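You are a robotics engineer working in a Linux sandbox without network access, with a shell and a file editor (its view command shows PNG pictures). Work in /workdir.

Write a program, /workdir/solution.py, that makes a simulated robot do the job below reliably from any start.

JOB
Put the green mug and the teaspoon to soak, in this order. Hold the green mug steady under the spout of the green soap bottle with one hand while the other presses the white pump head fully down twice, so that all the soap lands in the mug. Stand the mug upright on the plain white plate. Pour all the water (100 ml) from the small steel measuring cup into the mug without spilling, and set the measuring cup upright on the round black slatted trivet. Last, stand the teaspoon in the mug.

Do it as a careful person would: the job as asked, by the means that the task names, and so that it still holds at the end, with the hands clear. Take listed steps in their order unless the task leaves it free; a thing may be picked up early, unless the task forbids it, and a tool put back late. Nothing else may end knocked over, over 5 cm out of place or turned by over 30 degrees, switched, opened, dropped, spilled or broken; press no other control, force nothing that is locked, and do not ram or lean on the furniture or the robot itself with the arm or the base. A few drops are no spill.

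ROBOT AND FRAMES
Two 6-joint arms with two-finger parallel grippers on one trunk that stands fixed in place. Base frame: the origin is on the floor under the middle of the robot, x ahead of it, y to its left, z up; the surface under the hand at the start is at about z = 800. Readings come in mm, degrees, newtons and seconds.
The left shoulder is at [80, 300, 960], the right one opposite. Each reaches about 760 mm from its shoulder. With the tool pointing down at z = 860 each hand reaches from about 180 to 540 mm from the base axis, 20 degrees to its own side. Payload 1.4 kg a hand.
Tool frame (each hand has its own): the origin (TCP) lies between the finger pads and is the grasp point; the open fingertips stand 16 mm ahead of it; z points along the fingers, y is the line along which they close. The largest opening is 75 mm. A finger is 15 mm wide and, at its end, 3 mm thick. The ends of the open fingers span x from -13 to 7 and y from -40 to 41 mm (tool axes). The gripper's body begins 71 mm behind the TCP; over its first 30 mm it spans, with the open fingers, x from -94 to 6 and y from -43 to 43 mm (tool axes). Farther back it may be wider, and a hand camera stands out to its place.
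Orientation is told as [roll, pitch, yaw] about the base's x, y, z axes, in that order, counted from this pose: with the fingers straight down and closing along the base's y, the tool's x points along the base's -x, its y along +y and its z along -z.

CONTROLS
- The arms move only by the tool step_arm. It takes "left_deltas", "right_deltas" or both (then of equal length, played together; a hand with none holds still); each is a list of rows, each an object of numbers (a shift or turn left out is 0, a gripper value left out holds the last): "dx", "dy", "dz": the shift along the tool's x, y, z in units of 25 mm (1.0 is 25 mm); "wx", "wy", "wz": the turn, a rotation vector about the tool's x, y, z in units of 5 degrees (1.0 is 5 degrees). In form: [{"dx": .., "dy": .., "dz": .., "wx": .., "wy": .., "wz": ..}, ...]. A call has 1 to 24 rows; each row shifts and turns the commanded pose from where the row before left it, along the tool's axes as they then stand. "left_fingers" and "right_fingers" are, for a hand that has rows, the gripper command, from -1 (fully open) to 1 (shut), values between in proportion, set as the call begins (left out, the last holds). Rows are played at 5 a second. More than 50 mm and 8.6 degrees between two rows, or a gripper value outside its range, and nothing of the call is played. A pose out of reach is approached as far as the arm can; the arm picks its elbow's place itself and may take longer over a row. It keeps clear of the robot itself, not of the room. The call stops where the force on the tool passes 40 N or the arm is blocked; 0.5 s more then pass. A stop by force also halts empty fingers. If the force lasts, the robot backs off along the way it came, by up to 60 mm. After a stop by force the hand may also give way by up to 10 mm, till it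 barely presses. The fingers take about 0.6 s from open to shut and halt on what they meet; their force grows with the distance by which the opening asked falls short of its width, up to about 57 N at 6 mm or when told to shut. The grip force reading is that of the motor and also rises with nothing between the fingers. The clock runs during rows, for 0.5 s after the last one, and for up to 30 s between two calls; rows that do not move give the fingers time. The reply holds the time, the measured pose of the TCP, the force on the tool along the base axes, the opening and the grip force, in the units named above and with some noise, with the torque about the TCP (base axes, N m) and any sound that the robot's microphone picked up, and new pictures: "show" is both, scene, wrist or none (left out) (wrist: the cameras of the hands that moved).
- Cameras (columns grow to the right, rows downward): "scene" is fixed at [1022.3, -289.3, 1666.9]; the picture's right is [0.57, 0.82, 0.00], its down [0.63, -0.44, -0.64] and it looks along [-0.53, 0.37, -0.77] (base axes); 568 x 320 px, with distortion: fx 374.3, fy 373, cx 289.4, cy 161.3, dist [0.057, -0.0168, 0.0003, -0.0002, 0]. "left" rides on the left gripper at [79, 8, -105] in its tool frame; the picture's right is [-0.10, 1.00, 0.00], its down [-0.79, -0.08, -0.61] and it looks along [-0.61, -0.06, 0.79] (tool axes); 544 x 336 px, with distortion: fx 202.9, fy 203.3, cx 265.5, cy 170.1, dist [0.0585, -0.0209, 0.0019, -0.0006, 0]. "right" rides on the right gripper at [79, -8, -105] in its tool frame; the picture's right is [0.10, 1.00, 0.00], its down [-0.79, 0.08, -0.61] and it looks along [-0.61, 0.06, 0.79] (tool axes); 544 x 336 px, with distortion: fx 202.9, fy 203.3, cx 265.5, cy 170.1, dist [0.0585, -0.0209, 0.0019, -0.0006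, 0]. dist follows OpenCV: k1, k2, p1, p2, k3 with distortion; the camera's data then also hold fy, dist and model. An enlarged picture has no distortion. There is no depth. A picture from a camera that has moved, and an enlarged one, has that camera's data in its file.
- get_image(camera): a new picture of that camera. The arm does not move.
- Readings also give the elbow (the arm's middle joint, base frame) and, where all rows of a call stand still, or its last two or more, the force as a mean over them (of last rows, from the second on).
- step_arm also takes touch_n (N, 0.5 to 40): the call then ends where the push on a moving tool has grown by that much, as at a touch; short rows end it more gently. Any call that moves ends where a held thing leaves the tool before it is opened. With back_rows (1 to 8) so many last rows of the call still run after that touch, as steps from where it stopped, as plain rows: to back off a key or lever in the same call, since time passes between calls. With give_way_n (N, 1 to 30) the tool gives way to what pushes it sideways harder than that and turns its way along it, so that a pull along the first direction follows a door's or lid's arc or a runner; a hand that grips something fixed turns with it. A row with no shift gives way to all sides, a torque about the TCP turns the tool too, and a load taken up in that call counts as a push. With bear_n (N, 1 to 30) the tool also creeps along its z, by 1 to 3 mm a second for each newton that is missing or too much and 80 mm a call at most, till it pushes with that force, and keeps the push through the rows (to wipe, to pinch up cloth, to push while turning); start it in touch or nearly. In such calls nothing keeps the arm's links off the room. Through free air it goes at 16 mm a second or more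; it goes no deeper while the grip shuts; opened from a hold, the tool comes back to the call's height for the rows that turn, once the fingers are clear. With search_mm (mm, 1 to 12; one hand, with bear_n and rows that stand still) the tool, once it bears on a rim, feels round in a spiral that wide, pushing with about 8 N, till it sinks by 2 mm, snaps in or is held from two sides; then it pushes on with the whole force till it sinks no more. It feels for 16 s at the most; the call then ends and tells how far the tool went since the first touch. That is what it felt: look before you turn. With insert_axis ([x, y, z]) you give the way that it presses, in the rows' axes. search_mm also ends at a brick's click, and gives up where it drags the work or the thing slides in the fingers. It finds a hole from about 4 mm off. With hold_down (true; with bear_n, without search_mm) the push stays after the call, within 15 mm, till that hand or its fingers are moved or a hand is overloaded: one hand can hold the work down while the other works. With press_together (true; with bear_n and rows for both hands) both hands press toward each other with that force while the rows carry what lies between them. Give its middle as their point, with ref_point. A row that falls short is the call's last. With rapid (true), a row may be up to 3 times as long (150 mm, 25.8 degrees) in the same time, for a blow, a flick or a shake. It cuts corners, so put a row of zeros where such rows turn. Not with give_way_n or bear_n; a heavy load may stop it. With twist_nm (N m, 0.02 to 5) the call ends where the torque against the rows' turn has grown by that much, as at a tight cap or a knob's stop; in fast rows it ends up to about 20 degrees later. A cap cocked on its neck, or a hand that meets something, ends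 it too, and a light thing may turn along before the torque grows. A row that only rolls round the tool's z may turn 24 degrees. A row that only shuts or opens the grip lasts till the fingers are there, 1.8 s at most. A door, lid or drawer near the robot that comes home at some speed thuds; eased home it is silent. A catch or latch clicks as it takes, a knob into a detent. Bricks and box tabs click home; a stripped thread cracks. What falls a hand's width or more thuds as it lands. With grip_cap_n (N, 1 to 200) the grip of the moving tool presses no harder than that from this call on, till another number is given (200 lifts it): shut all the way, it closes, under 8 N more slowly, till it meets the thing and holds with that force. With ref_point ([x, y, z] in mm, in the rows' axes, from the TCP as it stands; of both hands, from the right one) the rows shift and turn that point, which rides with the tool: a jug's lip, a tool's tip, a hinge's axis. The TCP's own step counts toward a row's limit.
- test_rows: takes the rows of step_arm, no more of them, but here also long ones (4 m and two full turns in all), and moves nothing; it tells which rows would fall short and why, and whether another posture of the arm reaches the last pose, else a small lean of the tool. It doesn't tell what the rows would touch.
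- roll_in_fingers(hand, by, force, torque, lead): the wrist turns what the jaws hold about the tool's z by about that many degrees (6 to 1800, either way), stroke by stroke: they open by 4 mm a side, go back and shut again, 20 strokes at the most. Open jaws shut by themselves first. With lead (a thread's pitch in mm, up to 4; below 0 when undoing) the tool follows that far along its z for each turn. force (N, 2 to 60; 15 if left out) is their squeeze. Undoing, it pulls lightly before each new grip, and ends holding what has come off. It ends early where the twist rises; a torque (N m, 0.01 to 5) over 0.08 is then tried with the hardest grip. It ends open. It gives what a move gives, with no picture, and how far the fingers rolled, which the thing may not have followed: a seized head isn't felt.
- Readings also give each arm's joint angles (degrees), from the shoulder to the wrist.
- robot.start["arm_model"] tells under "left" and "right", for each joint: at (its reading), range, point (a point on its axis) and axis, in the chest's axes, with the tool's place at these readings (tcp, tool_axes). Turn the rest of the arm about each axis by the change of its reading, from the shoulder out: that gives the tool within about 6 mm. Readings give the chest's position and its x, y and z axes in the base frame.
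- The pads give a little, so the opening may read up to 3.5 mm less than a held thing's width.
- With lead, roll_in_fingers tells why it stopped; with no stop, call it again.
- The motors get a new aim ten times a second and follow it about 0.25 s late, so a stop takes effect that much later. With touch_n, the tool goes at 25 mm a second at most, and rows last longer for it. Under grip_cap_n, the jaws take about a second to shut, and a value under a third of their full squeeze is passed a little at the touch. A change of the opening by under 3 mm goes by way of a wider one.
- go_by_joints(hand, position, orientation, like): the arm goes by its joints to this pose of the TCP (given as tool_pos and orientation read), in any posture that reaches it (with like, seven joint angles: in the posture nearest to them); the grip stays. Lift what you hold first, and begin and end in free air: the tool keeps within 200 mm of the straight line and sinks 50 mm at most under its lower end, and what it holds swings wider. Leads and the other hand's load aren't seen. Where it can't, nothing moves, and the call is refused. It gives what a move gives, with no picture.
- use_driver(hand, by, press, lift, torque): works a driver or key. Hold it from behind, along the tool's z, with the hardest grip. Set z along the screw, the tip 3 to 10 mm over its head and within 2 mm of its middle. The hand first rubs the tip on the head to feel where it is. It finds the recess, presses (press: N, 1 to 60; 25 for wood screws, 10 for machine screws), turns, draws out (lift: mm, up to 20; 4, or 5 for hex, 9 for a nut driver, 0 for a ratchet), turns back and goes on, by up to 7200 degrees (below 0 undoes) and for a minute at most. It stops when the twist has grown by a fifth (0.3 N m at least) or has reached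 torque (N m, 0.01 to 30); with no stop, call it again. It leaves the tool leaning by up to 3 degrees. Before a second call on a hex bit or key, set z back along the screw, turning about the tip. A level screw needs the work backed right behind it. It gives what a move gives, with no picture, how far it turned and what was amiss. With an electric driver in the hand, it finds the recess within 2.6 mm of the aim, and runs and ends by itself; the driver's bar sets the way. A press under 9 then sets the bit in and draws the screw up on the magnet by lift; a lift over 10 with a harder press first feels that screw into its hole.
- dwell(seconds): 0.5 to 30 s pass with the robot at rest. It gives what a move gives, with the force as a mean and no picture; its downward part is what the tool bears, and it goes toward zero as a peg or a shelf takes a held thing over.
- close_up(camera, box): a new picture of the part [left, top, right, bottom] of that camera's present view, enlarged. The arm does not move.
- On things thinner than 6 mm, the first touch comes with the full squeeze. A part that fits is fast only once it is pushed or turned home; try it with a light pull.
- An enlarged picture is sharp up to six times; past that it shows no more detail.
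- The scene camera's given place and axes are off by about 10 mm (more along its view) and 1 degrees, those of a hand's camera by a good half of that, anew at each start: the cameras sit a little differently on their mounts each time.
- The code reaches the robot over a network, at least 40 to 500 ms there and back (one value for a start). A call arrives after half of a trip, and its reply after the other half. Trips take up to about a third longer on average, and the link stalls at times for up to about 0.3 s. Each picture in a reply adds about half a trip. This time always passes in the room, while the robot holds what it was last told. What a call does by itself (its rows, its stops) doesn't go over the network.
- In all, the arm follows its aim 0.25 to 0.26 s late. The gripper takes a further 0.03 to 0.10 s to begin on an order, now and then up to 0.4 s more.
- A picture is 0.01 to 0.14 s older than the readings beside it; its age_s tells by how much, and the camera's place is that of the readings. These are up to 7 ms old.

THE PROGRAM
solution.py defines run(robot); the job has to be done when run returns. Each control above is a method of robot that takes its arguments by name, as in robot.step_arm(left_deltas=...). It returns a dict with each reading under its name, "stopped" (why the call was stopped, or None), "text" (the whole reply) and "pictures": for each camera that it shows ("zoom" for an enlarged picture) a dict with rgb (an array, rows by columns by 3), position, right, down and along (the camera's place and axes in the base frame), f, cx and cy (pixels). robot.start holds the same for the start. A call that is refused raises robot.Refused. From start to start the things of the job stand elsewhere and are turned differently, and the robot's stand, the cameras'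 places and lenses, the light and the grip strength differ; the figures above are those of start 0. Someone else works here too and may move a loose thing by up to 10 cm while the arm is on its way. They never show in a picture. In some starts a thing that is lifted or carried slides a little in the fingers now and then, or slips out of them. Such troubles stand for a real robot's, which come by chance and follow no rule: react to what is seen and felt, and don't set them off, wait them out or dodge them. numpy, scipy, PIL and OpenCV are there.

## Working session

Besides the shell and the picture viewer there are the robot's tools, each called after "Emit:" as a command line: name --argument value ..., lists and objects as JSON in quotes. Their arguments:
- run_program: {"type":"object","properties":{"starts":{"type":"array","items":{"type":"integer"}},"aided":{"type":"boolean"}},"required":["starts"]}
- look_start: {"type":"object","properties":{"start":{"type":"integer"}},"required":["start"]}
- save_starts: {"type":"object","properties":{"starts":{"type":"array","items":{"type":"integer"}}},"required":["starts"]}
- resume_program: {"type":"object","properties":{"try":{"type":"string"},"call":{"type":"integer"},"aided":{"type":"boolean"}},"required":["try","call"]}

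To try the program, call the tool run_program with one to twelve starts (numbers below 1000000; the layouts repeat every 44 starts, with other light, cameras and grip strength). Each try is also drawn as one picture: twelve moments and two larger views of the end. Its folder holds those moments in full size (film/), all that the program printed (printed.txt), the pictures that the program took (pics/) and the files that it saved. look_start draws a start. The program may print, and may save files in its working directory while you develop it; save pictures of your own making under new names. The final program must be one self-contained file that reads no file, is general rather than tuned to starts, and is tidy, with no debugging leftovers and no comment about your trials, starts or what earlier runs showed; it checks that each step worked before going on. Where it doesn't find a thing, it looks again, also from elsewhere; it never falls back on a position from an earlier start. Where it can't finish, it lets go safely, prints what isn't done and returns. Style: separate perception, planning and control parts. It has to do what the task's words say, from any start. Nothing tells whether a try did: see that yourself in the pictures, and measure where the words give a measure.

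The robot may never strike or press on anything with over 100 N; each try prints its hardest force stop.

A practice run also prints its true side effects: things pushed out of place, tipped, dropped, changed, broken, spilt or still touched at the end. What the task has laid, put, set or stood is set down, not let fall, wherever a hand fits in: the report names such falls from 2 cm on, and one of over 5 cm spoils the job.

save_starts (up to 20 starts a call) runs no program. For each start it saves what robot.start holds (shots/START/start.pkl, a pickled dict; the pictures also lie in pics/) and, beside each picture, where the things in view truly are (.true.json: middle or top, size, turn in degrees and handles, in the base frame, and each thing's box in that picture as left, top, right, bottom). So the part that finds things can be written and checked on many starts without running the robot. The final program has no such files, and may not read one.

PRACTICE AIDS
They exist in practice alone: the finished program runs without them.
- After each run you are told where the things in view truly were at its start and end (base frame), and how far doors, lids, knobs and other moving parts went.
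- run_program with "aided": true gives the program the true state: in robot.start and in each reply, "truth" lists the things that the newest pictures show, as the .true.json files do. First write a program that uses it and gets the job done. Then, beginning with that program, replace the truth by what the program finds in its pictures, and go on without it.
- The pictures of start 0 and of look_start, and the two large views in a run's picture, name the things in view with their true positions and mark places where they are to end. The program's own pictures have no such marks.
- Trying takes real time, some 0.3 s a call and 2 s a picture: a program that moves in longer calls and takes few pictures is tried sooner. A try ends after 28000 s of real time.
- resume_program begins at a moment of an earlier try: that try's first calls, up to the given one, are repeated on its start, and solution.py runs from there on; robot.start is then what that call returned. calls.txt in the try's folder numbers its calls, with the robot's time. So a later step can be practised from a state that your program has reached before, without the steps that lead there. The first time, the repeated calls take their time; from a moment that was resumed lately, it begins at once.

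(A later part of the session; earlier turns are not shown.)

```bash
cd /workdir && cat src/c_planning.py
```

```text
from b_perception import *  # dev-only

# ======================================================================================
# PLANNING: free space, routes, grasps and the order of moves
# ======================================================================================

LEVER = np.array([10.0, 10.0, 7.5, 4.2, 3.2, 2.5])
HOVER = 50.0
NARROW = 20.0
PUMP_FORCE = 16.0
CLEAR_HEIGHT = 1090.0


def posture(side, x, y, z, heading, tilt):
    """Joint angles for a pose of the left tool, or for its mirror image."""
    return backward(pointing([x, y * SIGN[side], z], heading * SIGN[side], tilt), side)


PARK = {side: posture(side, 230, 430, 1130, 35, 45) for side in SIDES}
SURVEY = {side: [posture(side, *pose) for pose in ((270, 370, 1090, 20, 24), (270, 280, 1090, -10, 24), (250, 160, 1090, -40, 24))]
          for side in SIDES}


def travel(first, last):
    """About how far the arm's parts move between two postures."""
    return length((last - first) * LEVER)


def raised(poses, height):
    return shift(np.multiply.outer(height, UP)) @ poses


def descents(poses):
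    """For each pose, the way straight down to it."""
    return raised(poses[:, None], np.linspace(HOVER, 0.0, 3))


def combinations(*choices):
    return [grid.ravel() for grid in np.meshgrid(*[np.asarray(c, float) for c in choices], indexing="ij")]


def shortfall(values, plenty):
    return (1.0 - np.clip(values / plenty, 0.0, 1.0)) ** 2


def sphere_gap(these, those):
    return (cdist(these[:, :3], those[:, :3]) - those[:, 3]).min(1) - these[:, 3]


class Space:
    """Where one arm can go among the things and the other arm, as the belief has them."""

    FAR = 60.0

    def __init__(self, belief, table, side, without=(), hollow=(), other_arm=True, floor=TABLE_Z):
        self.side, self.table, self.floor = side, table, floor
        self.base, self.offset = belief.base(side), belief.model_joints(side) - belief.joints[side]
        self.drums, self.clouds = [("mast", MAST, False)], []
        for name in belief.anchor:
            if name not in without and belief.holder.get(name) != side:
                pose, solid = belief.pose(name), SOLIDS[name]
                x, y, z = pose[:3, 3]
                self.drums += [(name, (x, y, radius, z + bottom, z + top), name in hollow) for radius, bottom, top in solid.drums]
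                self.clouds += [(name, move_beads(pose, solid.beads))] if len(solid.beads) else []
        if other_arm:
            other = other_side(side)
            self.clouds += [("arm", move_beads(belief.base(other), part))
                            for part in arm_parts(belief.model_joints(other), other, belief.opening[other])]

    def joints(self, tools):
        """What the joints should read for the tool truly to be at these poses."""
        return backward(inverse(self.base) @ tools, self.side) - self.offset

    def tool(self, joints):
        return self.base @ forward(joints + self.offset, self.side)

    def arm(self, joints, opening):
        return [move_beads(self.base, part) for part in arm_parts(joints + self.offset, self.side, opening)]

    def gaps(self, spheres, ignore=()):
        """How far each sphere is from the nearest thing, leaving the table aside."""
        flat = spheres.reshape(-1, 4)
        x, y, z, radii = np.ascontiguousarray(flat.T, np.float32)
        gap = np.minimum(self.table.clutter_distance(flat), length(np.maximum(np.abs(flat[:, :3] - BEAM_MIDDLE) - BEAM_HALF, 0.0)))
        for name, (cx, cy, radius, bottom, top), hollow in self.drums:
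            near = np.flatnonzero((np.abs(x - cx) < radius + self.FAR + radii) & (np.abs(y - cy) < radius + self.FAR + radii))
            if name not in ignore and len(near):
                out, over = np.hypot(x[near] - cx, y[near] - cy) - radius, np.maximum(bottom - z[near], z[near] - top)
                out = np.abs(out + 2.0) - 2.0 if hollow else out
                distance = np.hypot(np.maximum(out, 0.0), np.maximum(over, 0.0)) + np.minimum(np.maximum(out, over), 0.0)
                gap[near] = np.minimum(gap[near], distance)
        gap = gap - radii
        for name, cloud in self.clouds:
            low, high = (cloud[:, :3] - cloud[:, 3:]).min(0) - self.FAR, (cloud[:, :3] + cloud[:, 3:]).max(0) + self.FAR
            near = np.flatnonzero((y > low[1] - radii) & (y < high[1] + radii) & (z > low[2] - radii) & (z < high[2] + radii)
                                  & (x > low[0] - radii) & (x < high[0] + radii))
            if name not in ignore and len(near):
                gap[near] = np.minimum(gap[near], sphere_gap(flat[near], cloud))
        return np.minimum(gap, self.FAR).reshape(spheres.shape[:-1])

    def clearance(self, joints, opening, load=None, ignore=(), touching=False):
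        """The smallest gap of the arm and its load (beads in the tool's frame) in each posture.

        The load, or else the fingers, may meet the things in ignore; with touching, both may meet the table.
        """
        if len(joints) > 1500:
            return np.concatenate([self.clearance(part, opening, load, ignore, touching) for part in np.array_split(joints, 2)])
        parts = self.arm(joints, opening)
        gap = np.minimum(self.gaps(np.concatenate(parts[:2], 1), ignore if load is None else ()).min(1),
                         self.gaps(np.concatenate(parts[2:], 1)).min(1))
        hand = np.concatenate(parts[2 * touching:5], 1)
        if load is not None:
            carried = move_beads(self.tool(joints), load)
            gap = np.minimum(gap, self.gaps(carried, ignore).min(1))
            hand = hand if touching else np.concatenate([hand, carried], 1)
        gap = np.minimum(gap, (hand[..., 2] - hand[..., 3]).min(1) - self.floor)
        own = np.concatenate([parts[-1], np.tile(np.r_[arm_root(self.side) - 35.0 * UP, 65.0], (len(joints), 1, 1))], 1)
        hand = hand[:, ::2, None]
        return np.minimum(gap, (length(hand[..., :3] - own[:, None, :, :3]) - hand[..., 3] - own[:, None, :, 3]).min((1, 2)))

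    def strain(self, paths, opening, load=None, ignore=()):
        """A cost for each path of tool poses that grows near joint limits and obstacles."""
        joints = self.joints(paths)
        room = np.minimum(joint_room(joints), np.nan_to_num(0.6 * (joints[..., 2] - 20.0))).min(-1)
        able = (room > 1.0) & (np.abs(np.diff(joints, axis=-2)).max((-1, -2), initial=0.0) < 70.0)
        costs = np.full(len(paths), np.inf)
        if able.any():
            gap = self.clearance(joints[able].reshape(-1, 6), opening, load, ignore, True).reshape(able.sum(), -1).min(1)
            costs[able] = np.where(gap > 3.0, 3.0 * shortfall(room[able], 22.0) + 4.0 * shortfall(gap, 30.0), np.inf)
        return costs


def load_beads(name, hold):
    """A held thing's beads in the tool's frame; hold is the tool's pose in the thing's frame."""
    return move_beads(inverse(hold), SOLIDS[name].filled())


class Router:
    """Finds a way between two postures, as legs that are straight in the joints.

    A held vessel is kept level between the ends. The margin to obstacles tapers toward ends that lie closer to them.
    """

    MARGINS, TAPER, STEP = (26.0, 14.0, 7.0), 0.16, 20.0

    def __init__(self, space, opening, name=None, hold=None):
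        self.space, self.opening = space, opening
        self.load = None if name is None else load_beads(name, hold)
        self.up = hold[2, :3] if name in ("mug", "cup") else None
        self.rng = np.random.default_rng(1)

    def _level(self, joints):
        if self.up is None:
            return joints
        tools = self.space.tool(joints)
        up = tools[:, :3, :3] @ self.up
        axis = np.cross(up, UP)
        sine = length(axis)[:, None] + 1e-9
        angles = np.degrees(np.arctan2(sine, up[:, 2:])) * ramp(travel(joints[:, None], self.ends).min(1), 0.0, 120.0)[:, None]
        tools[:, :3, :3] = twist(np.c_[0 * axis, axis / sine * angles])[:, :3, :3] @ tools[:, :3, :3]
        return self.space.joints(tools)

    def _legs(self, firsts, lasts):
        firsts, lasts = np.broadcast_arrays(np.atleast_2d(firsts), np.atleast_2d(lasts))
        counts = 2 + np.int32(travel(firsts, lasts) / self.STEP)
        cuts = np.cumsum(counts)
        joints = self._level(np.vstack([np.linspace(a, b, n) for a, b, n in zip(firsts, lasts, counts)]))
        joints[cuts - counts], joints[cuts - 1] = firsts, lasts
        return np.split(joints, cuts[:-1])

    def _free(self, joints):
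        free = joint_room(joints) > min(joint_room(self.ends).min(), 1.0) - 0.5
        if free.any():
            needed = np.minimum((self.end_gaps - 1.5 + self.TAPER * travel(joints[free, None], self.ends)).min(1), self.margin)
            free[free] = self.space.clearance(joints[free], self.opening, self.load) >= needed
        return free

    def _passable(self, firsts, lasts):
        legs = self._legs(firsts, lasts)
        passable = np.array([travel(leg[1:], leg[:-1]).max() < 3.5 * self.STEP for leg in legs])
        for part in (slice(2, None, 4), slice(None)):
            checked = [leg[part] if len(leg) > 4 else leg for leg, ok in zip(legs, passable) if ok]
            if checked:
                cuts = np.cumsum([0] + [len(leg) for leg in checked[:-1]])
                passable[passable] = np.logical_and.reduceat(self._free(np.vstack(checked)), cuts)
        return passable

    def _samples(self, count, width):
        share = np.clip(self.rng.uniform(-0.4, 1.4, (count, 1)), 0.0, 1.0)
        scatter = width * self.rng.uniform(0.1, 1.0, (count, 1)) * self.rng.standard_normal((count, 6)) / np.sqrt(LEVER * 10.0)
        tools = self.space.tool(self.ends[0] + share * (self.ends[1] - self.ends[0]) + scatter)
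        tools = raised(tools, self.rng.uniform(0.0, 1.0, count) ** 2 * 220.0)
        joints = self.space.joints(tools[(tools[:, 0, 3] > 140.0) & (tools[:, 2, 3] < 1300.0)])
        joints = self._level(joints[joint_room(joints) > -20.0])
        return joints[self._free(joints)][:100]

    def _waypoints(self):
        """Grow a tree from each end till some posture can be reached from both."""
        trees = [[[end]] for end in self.ends]
        for width in (150.0, 220.0, 120.0, 300.0, 200.0, 400.0, 250.0, 300.0):
            nodes, grown = self._samples(500, width), []
            if not len(nodes):
                continue
            for tree in trees:
                tips = np.array([branch[-1] for branch in tree])
                parents = (travel(nodes[:, None], tips) + [60.0 * len(branch) for branch in tree]).argmin(1)
                grown.append({i: tree[parents[i]] + [nodes[i]] for i in np.flatnonzero(self._passable(tips[parents], nodes))})
                tree += grown[-1].values()
            ways = [np.array(grown[0][i] + grown[1][i][-2::-1]) for i in grown[0] if i in grown[1]]
            if ways:
                return min(ways, key=lambda way: travel(way[1:], way[:-1]).sum())
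        return None

    def route(self, start, goal):
        """The legs of a way from start to goal, or None."""
        self.ends = np.array([start, goal])
        self.end_gaps = self.space.clearance(self.ends, self.opening, self.load)
        for self.margin in self.MARGINS:
            way = self.ends if self._passable(start, goal)[0] else self._waypoints()
            if way is not None:
                break
        else:
            return None
        legs = []
        while len(way) > 1:
            skip = 1 + np.flatnonzero(np.r_[True, self._passable(way[0], way[2:]) if len(way) > 2 else []]).max()
            legs, way = legs + self._legs(way[0], way[skip]), way[skip:]
        return legs


def way_up(space, joints, opening, height):
    """Legs that lift an empty hand out from among the things, stepping aside first where that helps."""
    start, facing = space.tool(joints), turn("z", joints[0])
    tilts, heights = np.arange(0.0, 60.0, 1.5), np.linspace(start[2, 3], max(height, start[2, 3] + 10.0), 16)
    attitudes = facing @ turn("y", -tilts) @ inverse(facing) @ shift(-start[:3, 3]) @ start
    best = (-np.inf, None)
    for aside in [np.zeros(3)] + [way * direction(azimuth) for way in (20.0, 40.0, 70.0) for azimuth in np.arange(0.0, 360.0, 30.0)]:
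        first = space.joints(between(start, shift(aside) @ start, 6))
        places = start[:3, 3] + aside + np.outer(heights - start[2, 3], UP)
        options = space.joints(shift(places)[:, None] @ attitudes)
        able = (joint_room(options) > min(joint_room(joints), 2.0) - 0.5) & (options[..., 2] > min(joints[2], 28.0) - 0.5)
        rise = options[np.arange(len(heights)), np.maximum.accumulate(able.argmax(1))]
        path = np.vstack([first, rise])
        if able.any(1).all() and (joint_room(path) > -1.5).all():
            gaps = space.clearance(path, opening)
            gone = np.r_[0.0, np.cumsum(length(np.diff(space.tool(path)[:, :3, 3], axis=0)))]
            merit = np.minimum(gaps - np.minimum(gaps[0] + 0.6 * gone, 30.0), 0.0).min() - 0.05 * length(aside)
            best = max(best, (merit, [first, rise] if aside.any() else [rise]), key=lambda pair: pair[0])
    return best[1]


def viewpoints(space, belief, target, earlier=()):
    """Postures from which a hand's camera has a near and open view of a point, the best first."""
    side, rng = space.side, np.random.default_rng(len(earlier))
    heading, tilt, distance, u, v = rng.uniform([-80, 0, 200, -0.6, -0.6], [80, 55, 480, 0.6, -0.2], (1500, 5)).T
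    attitudes = pointing(np.zeros(3), azimuth_of(target - arm_root(side)) + heading, tilt)
    rays = np.c_[u, v, np.ones_like(u)]
    seen = carry(belief.mount[side], rays * (distance / length(rays))[:, None])
    tools = shift(target - (attitudes[:, :3, :3] @ seen[..., None])[..., 0]) @ attitudes
    eyes = (tools @ belief.mount[side])[:, :3, 3]
    costs = space.strain(tools[:, None], NARROW) + distance / 100.0
    able = np.flatnonzero(np.isfinite(costs))
    if not len(able):
        return []
    joints, costs, eyes = space.joints(tools[able]), costs[able], eyes[able]
    toward = (eyes - target) / distance[able, None]
    line = target + toward[:, None] * np.arange(70.0, 200.0, 20.0)[:, None]
    costs += 3.0 * shortfall(space.gaps(np.concatenate([line, 0 * line[..., :1]], -1)).min(1), 25.0)
    costs += 3.0 * shortfall(toward[:, 2], 0.8) + travel(joints, belief.joints[side]) / 1000.0
    for eye in earlier:
        costs += 4.0 * shortfall(length(toward - (eye - target) / length(eye - target)), 0.8)
    costs[space.clearance(joints, NARROW) < 30.0] = np.inf
    return [(costs[i], joints[i]) for i in np.argsort(costs)[:4] if np.isfinite(costs[i])]


@dataclass(eq=False)
class Grasp:
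    """A way to hold a thing. Poses are the tool's in the thing's frame: as meant, and as it has come to be."""
    meant: np.ndarray
    opening: float
    widths: tuple
    cost: float = 0.0
    wobbles: np.ndarray = field(default_factory=lambda: np.eye(4)[None])
    wobble_costs: np.ndarray = field(default_factory=lambda: np.zeros(1))
    hold: np.ndarray = None
< truncated lines 286-317 >
...[Grasp(pointing([along, 0, 49.5], heading, tilt), 44, (13, 22), cost) for along, heading, tilt, cost in
            ((76, 180, 0, 0.4), (76, 180, 15, 0.2), (74, 180, 28, 0), (74, 180, 40, 0), (74, 180, 50, 0), (88, 180, 50, 0.3),
             (88, 180, 59, 0.4), (66, 0, 0, 0.4), (66, 0, 15, 0.4), (66, 0, 28, 0.4), (66, 0, 40, 0.6))]


def spoon_grasps():
    """The fingertips go down to the table. Jaws may slope the more, the higher the handle lies where they take it."""
    grasps = []
    for along, steepest, cost in ((72.0, 9.0, 0.0), (86.0, 6.0, 0.3), (48.0, 24.0, 0.3)):
        slope, skew = combinations(np.linspace(-steepest, steepest, 5), (0, 10, -10, 20, -20))
        wobbles = raised(shift([along, 0, 0]), 0.18 * np.abs(slope)) @ turn("z", skew) @ turn("x", slope) @ shift([-along, 0, 0])
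        for heading, tilt in zip(*combinations((0, 180), (0, 15, 30, 43))):
            hold = pointing([along, 0, 0], heading, tilt) @ shift([-6.0 * min(tilt / 15.0, 1.0), 0, -16])
            grasps.append(Grasp(hold, 26, (0.6, 10), cost, wobbles, 1.5 * (slope / steepest) ** 2 + (skew / 18.0) ** 2))
    return grasps


def spoon_holds(grasp, width):
    """Poses of the spoon in the tool's frame: flat as it lay or, between narrow jaws, rolled onto either edge."""
    if width > 3.3:
        return inverse(grasp.meant)[None]
    along = carry(grasp.meant, [0.0, 0.0, 16.0])[0]
    heights = np.interp([along - 6.0, along, along + 6.0], SPOON_HANDLE[:, 0], SPOON_HANDLE[:, 2])
    gripped = shift([along, 0.0, heights[1]]) @ turn("y", np.degrees(np.arctan2(heights[0] - heights[2], 12.0)))
    rolled = shift([along, 0.0, max(heights[1] - 2.0, 5.0)]) @ turn("y", 7.0) @ turn("x", [90.0, -90.0]) @ inverse(gripped)
    return inverse(grasp.meant) @ rolled


GRASPS = {"mug": mug_grasps(), "cup": cup_grasps(), "spoon": spoon_grasps()}


@dataclass
class Station:
    """The ways in which a held thing can do one step: for each, a few of its poses and a cost."""
    name: str
    paths: np.ndarray
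    costs: np.ndarray
    meets: tuple = ()
    lets_go: bool = True

    def holds(self, grasp):
        """The holds on the way and at its end. The spoon is laid on the table as it was taken, however it has turned since."""
        if self.lets_go and self.name != "spoon":
            return grasp.touchdown(SOLIDS[self.name].drums[0][0])
        return 2 * [grasp.meant if self.lets_go and not self.meets else grasp.hold]

    def rate(self, space, grasp):
        opening, (first, last) = grasp.opening if self.lets_go else grasp.widths[1], self.holds(grasp)
        tools = np.concatenate([self.paths[:, :-1] @ first, self.paths[:, -1:] @ last], 1)
        return self.costs + space.strain(tools, opening, load_beads(self.name, last), self.meets)

    def only(self, way):
        return Station(self.name, self.paths[[way]], np.zeros(1), self.meets, self.lets_go)


def seat_station(belief, name, support):
    """Stand a thing on a support, near its middle and with its handle away from the spoon."""
    centre = belief.pose(support)[:3, 3]
    limit = {"plate": 22.0, "trivet": 40.0}[support]
    homeward = [azimuth_of(arm_root(side) - centre) for side in SIDES]
    places = np.vstack([np.zeros(3)] + [share * limit * direction(way) for way in homeward for share in (0.5, 1.0)])
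    place, yaw = combinations(range(len(places)), np.arange(0.0, 360.0, 15.0))
    offsets = places[place.astype(int)]
    seats = standing(*(centre + offsets)[:, :2].T, yaw, TABLE_Z + PROFILES[support][1][0])
    costs = 0.8 * (length(offsets) / limit) ** 2
    if "spoon" in belief.anchor:
        handle_ends = carry(seats, SOLIDS[name].beads[:, :3].max(0))
        costs += 8.0 * shortfall(length((handle_ends - carry(belief.pose("spoon"), [70.0, 0.0, 0.0]))[:, :2]), 150.0)
    return Station(name, descents(seats), costs, (support,))


def spare_station(belief, space, name):
    """Lay a thing down on bare table, to take it up in another way."""
    spots = space.table.spots()
    room = np.minimum(space.table.room(spots), space.gaps(np.c_[spots, np.full((len(spots), 2), [TABLE_Z + 15.0, 0.0])]) + 15.0)
    distances = np.array([length(spots - arm_root(side)[:2]) for side in SIDES])
    able = (room > 68.0) & (np.abs(shoulder_distance(spots) - 450.0) < 190.0)
    spots = spots[able][peaks(spots[able], -distances.max(0)[able], 55.0, 9 if name == "mug" else 14)]
    spot, yaw = combinations(range(len(spots)), np.arange(0.0, 360.0, 30.0 if name == "mug" else 15.0))
    seats = standing(*spots[spot.astype(int)].T, yaw)
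    if name == "spoon":
        seats = seats @ shift([-50.0, 0, 0])
        seats = seats[space.table.room(carry(seats, np.array([SPOON_TIP, SPOON_HANDLE[-1]]))).min(1) > 35.0]
    return Station(name, descents(seats), np.zeros(len(seats)))


def pouring(mug, angles, heading, lip, swing):
    """Poses of the cup as it tips, with its lip close over the middle of the mug."""
    tip, past_middle = np.radians(np.clip(angles, 0.1, 90.0)), 3.0
    height = MUG_HEIGHT + 9.0 + np.minimum(CUP_HEIGHT * np.cos(tip), (MUG_RADIUS + past_middle) / np.tan(tip))
    heading = heading + swing * np.asarray(angles) / 100.0
    return (shift(mug[:3, 3] + past_middle * direction(heading) + np.multiply.outer(height, UP)) @ turn("z", heading)
            @ turn("y", angles) @ turn("z", -lip) @ shift(-CUP_RADIUS * direction(lip) - CUP_HEIGHT * UP))


class PourStation(Station):
    LAST_ANGLE = 104.0
    WAYS = np.array(combinations(np.arange(0.0, 360.0, 15.0), (70, 90, 110, 130, 155, 180, 205, 230, 250, 270, 290), (0, 35, -35))).T

    def __init__(self, belief):
        angles = np.linspace(0.0, self.LAST_ANGLE, 5)
        paths = pouring(belief.pose("mug"), angles, *self.WAYS.T[..., None])
        super().__init__("cup", paths, 0.4 * np.abs(self.WAYS[:, 2]) / 35.0, ("mug",), False)


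def spoon_station(belief):
    """Lower the spoon into the mug, bowl first, leaning a little or not at all."""
    lean, toward, spin, drop = combinations((0, 11, 22), np.arange(0.0, 360.0, 45.0), np.arange(0.0, 360.0, 20.0), (3, 13))
    lean, toward, spin, drop = (values[(lean > 0) | (toward == 0)] for values in (lean, toward, spin, drop))
    tips = belief.pose("mug")[:3, 3] + np.outer(MUG_FLOOR + drop, UP) - 0.62 * lean[:, None] * direction(toward)
    attitudes = turn("z", toward) @ turn("y", lean - 90.0) @ turn("x", spin) @ shift(-SPOON_TIP)
    above = belief.pose("mug")[:3, 3] + (MUG_HEIGHT + 22.0) * UP
    mouth = belief.pose("mug")[:3, 3] + (MUG_HEIGHT - 35.0) * UP
    paths = np.stack([shift(above) @ attitudes, shift(mouth) @ attitudes, shift(tips) @ attitudes], 1)
    return Station("spoon", paths, 0.5 * (lean / 22.0) ** 2 + 0.08 * drop, ("mug", "plate"))


def soap_paths(belief):
    """Poses of the mug before the spout and under it, and their costs."""
    bottle = belief.pose("bottle")
    aside, height, yaw = combinations((0, 8, -8, 15, -15), (24, 13), np.arange(0.0, 360.0, 12.0))
    holds = bottle @ standing(87.0, aside, yaw, height)
    return np.stack([shift(15.0 * bottle[:3, 0] + 5.0 * UP) @ holds, holds], 1), (aside / 11.0) ** 2 + 0.8 * (height < 20)


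def press_paths(belief):
    """Tool poses with the fingertips over the pump head, on it, and at the end of its stroke."""
    top = carry(belief.pose("bottle"), PUMP_TOP)
    ways = combinations(np.arange(0.0, 360.0, 6.0), (20, 35, 48, 58, 66, 74, 82, 90), (0, 6), (0, 20, -20))
    heading, tilt, short, roll = ways
    steep = (short == 0) & (roll == 0) & (heading % 12 == 0)
    heading, tilt, short, roll = (values[(tilt > 80) | (tilt > 70) & (short == 0) | steep] for values in ways)
    touch = pointing(top - short[:, None] * direction(heading), heading, tilt) @ turn("z", roll) @ shift(-FINGERTIP)
    costs = ((tilt - 50.0) / 35.0) ** 2 + 0.3 * short + 0.04 * np.abs(roll)
    return np.stack([raised(touch, 25.0), touch, raised(touch, -PUMP_STROKE)], 1), costs


def pressing_aim(joints, side, share=1.0):
    """The command under which the soft joints press the fingertips down."""
    return joints + joint_sag(joints, side, FINGERTIP, share * PUMP_FORCE)


def coarse(parts):
    """Fewer beads for the parts of an arm, in one list."""
    return np.vstack([part[..., ::3 if part.shape[-2] > 12 else 1, :].reshape(-1, 4) for part in parts])


@dataclass
class Press:
    """One of the press_paths, with the beads that the arm sweeps through, and those of its command."""
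    way: int
    cost: float
    body: np.ndarray
    command: np.ndarray

    def cost_beside(self, body, command):
        """The cost beside the other arm. The robot keeps the commands of its arms apart too."""
        gaps = np.array([sphere_gap(body, self.body).min() - 8.0, sphere_gap(command, self.command).min() + 2.0])
        return self.cost + (3.0 * shortfall(gaps, 40.0) + 0.5 * np.maximum(-gaps, 0.0)).sum() if gaps.min() > -5.0 else np.inf


def holder_beads(space, joints, grasp):
    """An arm with the mug in its hand as it truly stands, and the arm as it is commanded."""
    mug = move_beads(space.tool(joints), load_beads("mug", grasp.hold))
    return coarse(space.arm(joints, grasp.widths[1]) + [mug[:24], mug[24:36], mug[36:-2]]), coarse(arm_parts(joints, space.side, grasp.widths[1]))


class SoapStation(Station):
    """Hold the mug under the nozzle in such a way that the other hand can press the pump."""

    def __init__(self, planner):
        bottle = planner.belief.pose("bottle")
        super().__init__("mug", *soap_paths(planner.belief), (), False)
        self.stream = move_beads(bottle, beads([NOZZLE, NOZZLE - 60.0 * UP], 7, 4))
        self.presses = {side: self._presses(planner, side) for side in SIDES}

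    @staticmethod
    def _presses(planner, side):
        space = planner.space(side, without=("bottle", "mug"), other_arm=False)
        paths, costs = press_paths(planner.belief)
        costs = costs + space.strain(paths, 2.0) + 2.0 * np.nan_to_num(np.abs(space.joints(paths[:, -1])[:, 4])) / 90.0
        able, presses = np.flatnonzero(np.isfinite(costs)), []
        marks = carry(paths[able, 1], np.array([-WRIST_TO_TCP, CAMERA_STALK[-1, :3]])).reshape(-1, 6)
        for way in able[peaks(marks, -costs[able], 18.0, 70)]:
            joints = space.joints(paths[way])
            aims = pressing_aim(joints[-1], side, np.linspace(0.0, 1.0, 6))
            if joint_room(aims).min() > 1.0:
                presses.append(Press(way, costs[way], coarse(space.arm(joints[::2], 2.0)), coarse(arm_parts(aims, side, 2.0))))
        return presses

    def rate(self, space, grasp):
        costs, presses = super().rate(space, grasp), self.presses[other_side(space.side)]
        totals = np.full(len(costs), np.inf)
        for way in np.argsort(costs)[:40 * bool(presses)]:
            if costs[way] + presses[0].cost >= totals.min() + 0.3:
                break
            joints = space.joints(self.paths[way, -1] @ grasp.hold)
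            if sphere_gap(np.vstack(space.arm(joints, grasp.widths[1])), self.stream).min() > 12.0:
                holder = holder_beads(space, joints, grasp)
                for press in presses:
                    if costs[way] + press.cost < min(totals[way], totals.min() + 1.5):
                        totals[way] = min(totals[way], costs[way] + press.cost_beside(*holder))
        return totals


class Planner:
    """Chooses hands, grasps and places so that all the steps left for a thing can be done."""

    REGRASP = 3.0

    def __init__(self, belief, table):
        self.belief, self.table = belief, table
        self.letdowns = Counter()

    def space(self, side, **options):
        return Space(self.belief, self.table, side, **options)

    def _spaces(self, name):
        return {side: self.space(side, without=(name,), hollow=("mug",), other_arm=False) for side in SIDES}

    def _costs_ahead(self, name, stations, holds, spare=None):
        """What all steps cost from each hold on: if the next move is the first step, and if it is to lay the thing down."""
        spaces, picking = self._spaces(name), np.array([grasp.cost + self.letdowns[side, grasp] for side, grasp in holds])
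        if spare is not None:
            placing = np.array([spare.rate(spaces[side], grasp) for side, grasp in holds]).reshape(len(holds), -1)
        ahead, lying = np.zeros(len(holds)), None
        for station in stations[::-1]:
            doing = ahead + [station.rate(spaces[side], grasp).min() if np.isfinite(cost) else np.inf
                             for (side, grasp), cost in zip(holds, ahead)]
            ahead = doing
            for _ in range(0 if spare is None else 2):
                lying = self.REGRASP + (placing + (picking + ahead)[:, None]).min(0)
                ahead = np.minimum(doing, (placing + lying).min(1, initial=np.inf))
        return ahead, doing, None if spare is None else placing + lying

    def picks(self, name, stations):
        """Ways to take a thing up, the best first, as (side, grasp, tool pose)."""
        spaces, pose, options = self._spaces(name), self.belief.pose(name), []
        holds = [(side, grasp) for side in SIDES for grasp in GRASPS[name]]
        supports = () if on_table(pose) else tuple(PROFILES)
        for side, grasp in holds:
            tools = grasp.approaches(pose)
            costs = grasp.cost + grasp.wobble_costs + spaces[side].strain(descents(tools), grasp.opening, ignore=supports)
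            options.append((costs.min() + self.letdowns[side, grasp], tools[costs.argmin()]))
        taking = np.array([cost for cost, _ in options])
        able, totals = np.flatnonzero(np.isfinite(taking)), np.full(len(holds), np.inf)
        totals[able] = taking[able] + self._costs_ahead(name, stations, [holds[i] for i in able])[0]
        if len(able) and totals.min() > taking.min() + self.REGRASP + 1.5 * len(stations):
            totals = taking + self._costs_ahead(name, stations, holds, spare_station(self.belief, spaces["left"], name))[0]
        self.totals = np.sort(totals)  # dev-only
        return [(*holds[i], options[i][1]) for i in np.argsort(totals) if np.isfinite(totals[i])]

    def works(self, station, side, grasp):
        return np.isfinite(station.rate(self._spaces(station.name)[side], grasp)).any()

    def next_station(self, name, stations, side, grasp):
        """Where a held thing goes next, and what each way of that station costs."""
        space = self._spaces(name)[side]
        direct = self._costs_ahead(name, stations, [(side, grasp)])[0][0]
        self.totals = [direct]  # dev-only
        if direct > self.REGRASP + 1.5 * len(stations):
            spare = spare_station(self.belief, space, name)
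            holds = [(side, replace(grasp, cost=np.inf))] + [(hand, other) for hand in SIDES for other in GRASPS[name]]
            _, doing, laying = self._costs_ahead(name, stations, holds, spare)
            if laying[0].min(initial=np.inf) < doing[0] - 0.5:
                return spare, laying[0]
        return stations[0], stations[0].rate(space, grasp)
```

```bash
cd /workdir && sed -n 275,322p src/c_planning.py; cat src/d_control.py
```

```text
@dataclass(eq=False)
class Grasp:
    """A way to hold a thing. Poses are the tool's in the thing's frame: as meant, and as it has come to be."""
    meant: np.ndarray
    opening: float
    widths: tuple
    cost: float = 0.0
    wobbles: np.ndarray = field(default_factory=lambda: np.eye(4)[None])
    wobble_costs: np.ndarray = field(default_factory=lambda: np.zeros(1))
    hold: np.ndarray = None

    def __post_init__(self):
        self.hold = self.meant if self.hold is None else self.hold

    def approaches(self, pose):
        """Tool poses from which the closing fingers get this hold on a thing."""
        return pose @ self.wobbles @ self.meant

    def touchdown(self, radius):
        """The tool's poses, from a vessel's seat, as its lowest edge lands and as it stands.

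        A vessel that has sagged in the fingers lands askew, and its seat rights it, if the hand needs the room.
        """
        holds = between(self.hold, self.meant, 8)
        hand = move_beads(holds, np.vstack([PALM, CAMERA_STALK]))
        room = (hand[..., 2] - hand[..., 3]).min(1)
        resting, foot = holds[np.argmax(room > min(room[-1], 18.0) - 3.0)], arc(radius, 0.0)
        hanging = carry(resting @ inverse(self.hold), foot)
        return shift((foot - hanging)[hanging[:, 2].argmin()]) @ resting, resting


def mug_grasps():
    handle = [Grasp(pointing([64, 0, 68], 180, tilt), 44, (9, 19), cost) for tilt, cost in ((32, 0.3), (45, 0), (58, 0))]
    handle += [Grasp(pointing([68, 0, 68], 180, 67), 44, (9, 19), 0.3)]
    handle += [Grasp(pointing([66, 0, 66], 0, tilt), 44, (9, 19), 1.0) for tilt in (0, 15)]
    return handle + [Grasp(pointing(37 * direction(azimuth) + 88 * UP, azimuth + way, tilt), 34, (2, 16), cost)
                     for azimuth in np.arange(60.0, 301.0, 30.0) for way in (90, -90)
                     for tilt, cost in ((15, 1.0), (32, 0.7), (45, 0.5), (58, 0.7))]


def cup_grasps():
    return [Grasp(pointing([along, 0, 49.5], heading, tilt), 44, (13, 22), cost) for along, heading, tilt, cost in
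            ((76, 180, 0, 0.4), (76, 180, 15, 0.2), (74, 180, 28, 0), (74, 180, 40, 0), (74, 180, 50, 0), (88, 180, 50, 0.3),
             (88, 180, 59, 0.4), (66, 0, 0, 0.4), (66, 0, 15, 0.4), (66, 0, 28, 0.4), (66, 0, 40, 0.6))]


def spoon_grasps():
from c_planning import *  # dev-only

# ======================================================================================
# CONTROL: moving the soft arms
# ======================================================================================

ROW_SHIFT, ROW_TURN, ROW_JOINT = 42.0, 7.0, 7.0
MAX_ROWS, EASE_ROWS = 24, 3
FULL_OPENING = 75.0


class Arm:
    """One arm. Paths are joint angles as the motors read them.

    The command leads each joint by its friction and is raised by the sag under the load.
    """

    def __init__(self, robot, side):
        self.robot, self.side, self.listener = robot, side, None
        self.load_point, self.load = np.zeros(3), 0.0
        self._read(robot.start)
        self._forget_command()

    def _read(self, reply):
        self.reply = reply
        self.joints = read_joints(reply, self.side)
        self.opening = reply[self.side + "_gripper_width"]

    def _forget_command(self):
        self.aim, self.goal = self.joints.copy(), self.joints.copy()
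        self.lead, self.bias = np.zeros(6), np.zeros(6)

    def _sag(self, joints, load):
        return joint_sag(joints, self.side, self.load_point, load)

    def rows(self, aims):
        """Rows of step_arm that take the command through these joint angles."""
        poses = forward(np.vstack([self.aim, aims]), self.side)
        steps = untwist(inverse(poses[:-1]) @ poses[1:]) / np.repeat([25.0, 5.0], 3)
        return [dict(zip(("dx", "dy", "dz", "wx", "wy", "wz"), map(float, step))) for step in steps]

    def _play(self, aims, **options):
        reply = self.robot.step_arm(**{self.side + "_deltas": self.rows(aims)}, **options)
        self._read(reply)
        self.listener(reply)
        self.aim = aims[-1]
        if reply["stopped"]:
            self._forget_command()
            raise Trouble(f"the {self.side} arm was stopped: {reply['stopped']}")

    def follow(self, path, speed=1.0, load=None):
        """Go along a path; with load, the weight that is borne changes to it on the way."""
        path = np.vstack([self.goal, path])
        loads = np.linspace(self.load, self.load if load is None else load, len(path))
        leads = [self.lead]
        for step in np.diff(path, axis=0):
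            leads.append(np.clip(leads[-1] + 2.0 * step, -DEADBAND, DEADBAND))
        aims = np.vstack([self.aim, (path + self.bias + leads - self._sag(path, loads))[1:]])
        aims = np.clip(aims, JOINT_LOW - [0, 1, 1.5, 0.7, 0.7, 0.7], JOINT_HIGH + 0.7)
        poses = forward(aims, self.side)
        steps = untwist(inverse(poses[:-1]) @ poses[1:])
        cost = np.max([length(steps[:, :3]) / ROW_SHIFT, length(steps[:, 3:]) / ROW_TURN,
                       np.abs(np.diff(aims, axis=0)).max(1) / ROW_JOINT], axis=0) / speed
        progress = np.r_[0.0, np.cumsum(cost + 1e-6)]
        self.goal, self.lead, self.load = path[-1], leads[-1], loads[-1]
        calls = int(np.ceil(progress[-1] / (MAX_ROWS - EASE_ROWS - 1)))
        for call in range(calls):
            share = progress[-1] / calls
            count = int(np.ceil(share)) + (EASE_ROWS if share > 0.4 else 1)
            pace = np.minimum(np.minimum(np.arange(count), np.arange(count)[::-1]) + 1.0, EASE_ROWS + 1)
            at = share * (call + np.cumsum(pace) / pace.sum())
            self._play(np.stack([np.interp(at, progress, column) for column in aims.T], -1))

    def miss(self):
        """How far the tool reads from where it should be."""
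        return length(forward(self.joints, self.side)[:3, 3] - forward(self.goal, self.side)[:3, 3])

    def settle(self, within=2.0, tries=3):
        """Nudge the command until the joints read what they should."""
        for _ in range(tries):
            error = self.goal - self.joints
            if self.miss() < within and np.abs(error).max() < within / 2.0:
                return
            way = np.sign(error) * (np.abs(error) > 0.3 * DEADBAND)
            slack = np.where(way == 0, 0.0, way * DEADBAND - self.lead)
            self.bias += np.where(np.abs(slack) < 0.5 * DEADBAND, 0.9 * error * np.abs(way),
                                  way * np.maximum(np.abs(error) - np.abs(slack), 0.0))
            self.lead = self.lead + slack
            self.follow(self.goal[None], 0.5)

    def fingers(self, opening, force=200.0):
        """Open to a width; at zero, shut with at most that force."""
        command = float(np.clip(1.0 - 2.0 * opening / FULL_OPENING, -1.0, 1.0))
        self._play(np.tile(self.aim, (6, 1)), grip_cap_n=force, **{self.side + "_fingers": command})

    def _pressing(self, bottom):
        return np.linspace(self.aim, pressing_aim(bottom, self.side) + self.bias + self.lead, 9)

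    def can_stroke(self, bottom):
        """Whether the robot would play the whole command of a stroke."""
        return "fall short" not in self.robot.test_rows(**{self.side + "_deltas": self.rows(self._pressing(bottom)[1:])})["text"]

    def stroke(self, bottom):
        """Press down toward these joint angles with the pump's force and let up again, in one call."""
        down = self._pressing(bottom)
        self._play(np.vstack([down[1:], np.tile(down[-1], (6, 1)), down[-2::-1]]))

    def softness(self):
        """How far the load's point sinks for each newton."""
        places = carry(forward(np.array([self.goal, self.goal + self._sag(self.goal, 1.0)]), self.side), self.load_point)
        return places[0, 2] - places[1, 2]

    def weight(self):
        """The load as the lag of the wrist's joints tells it."""
        unit = self._sag(self.joints, 1.0)
        lag = self.joints - self.aim + self.lead
        return float(unit @ lag / (unit @ unit))


class Mover:
    """Moves both arms among the things. Poses are where the tools truly are."""

    WATCH_DISTANCE = 90.0

    def __init__(self, arms, planner):
        self.arms, self.planner, self.belief = arms, planner, planner.belief
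        self.floor = TABLE_Z
        for arm in arms.values():
            arm.listener = self.belief.read

    def held(self, side):
        return next((name for name, holder in self.belief.holder.items() if holder == side), None)

    def space(self, side):
        return self.planner.space(side, hollow=("mug",), floor=self.floor)

    def go(self, side, joints, watch=None):
        """Take an arm to a posture along a free route, if there is one; call watch shortly before it arrives."""
        arm, name = self.arms[side], self.held(side)
        if np.abs(joints - arm.goal).max() < 0.5:
            return True
        hold, speed = (None, 0.9) if name is None else (inverse(self.belief.local(name)), 0.6)
        legs = joint_room(joints) > 0.0 and Router(self.space(side), arm.opening, name, hold).route(arm.goal, joints)
        for leg in legs or ():
            near = length(forward(leg, side)[:, :3, 3] - forward(joints, side)[:3, 3]) < self.WATCH_DISTANCE
            if watch is not None and near[-1] and not near[0]:
                arm.follow(leg[:near.argmax()], speed)
                watch()
                leg = leg[near.argmax():]
            arm.follow(leg, speed)
        return bool(legs)

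    def go_to(self, side, tool, watch=None):
        return self.go(side, self.space(side).joints(tool), watch)

    def sweep(self, side, tools, speed=0.4, load=None):
        """Take the tool through these poses."""
        path = self.space(side).joints(tools)
        if joint_room(path).min() < -1.0:
            raise Trouble(f"the {side} arm does not reach")
        self.arms[side].follow(path, speed, load)

    def goal(self, side):
        return self.space(side).tool(self.arms[side].goal)

    def glide(self, side, tool, speed=0.4, load=None):
        self.sweep(side, between(self.goal(side), tool, 8), speed, load)

    def aim(self, side, tool, speed=0.4):
        """Go straight to a pose and correct what the soft joints leave."""
        self.glide(side, tool, speed)
        self.arms[side].settle()
        if self.arms[side].miss() > 9.0:
            raise Trouble(f"something holds the {side} hand up")

    def rise(self, side, height):
        """Lift an empty hand out from among the things."""
        arm = self.arms[side]
        if self.belief.tool(side)[2, 3] < height - 15.0:
            for leg in way_up(self.planner.space(side, hollow=("mug",)), arm.goal, arm.opening, height) or ():
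                arm.follow(leg, 0.5)

    def headroom(self, side, tool):
        """How far to lift a thing that has been taken at this pose: something may stand out over it."""
        name, heights = self.held(side), np.array([22.0, 35.0, HOVER])
        load = load_beads(name, inverse(self.belief.local(name)))
        costs = self.space(side).strain(raised(tool, heights)[:, None], self.arms[side].opening, load, tuple(PROFILES))
        return heights[np.argmin(costs - 0.03 * heights)]

    def back_off(self, side):
        """Draw open fingers back from what they have let go of, as far as there is room, and lift them."""
        space, start = self.planner.space(side, hollow=("mug",)), self.goal(side)
        aways = start @ shift(np.outer([-35.0, -22.0, -10.0, 0.0], UP))
        costs = space.strain(np.stack([aways, raised(aways, 30.0), raised(aways, 60.0)], 1), self.arms[side].opening)
        away = aways[np.argmin(costs + [0.0, 0.5, 1.0, 1.5])] if np.isfinite(costs).any() else start
        self.glide(side, away, 0.2, load=0.0)
        self.glide(side, raised(away, 60.0))

    def park(self, side):
        if not self.go(side, PARK[side]):
            self.rise(side, CLEAR_HEIGHT)
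            if not self.go(side, PARK[side]):
                raise Trouble(f"the {side} arm finds no way back")
```

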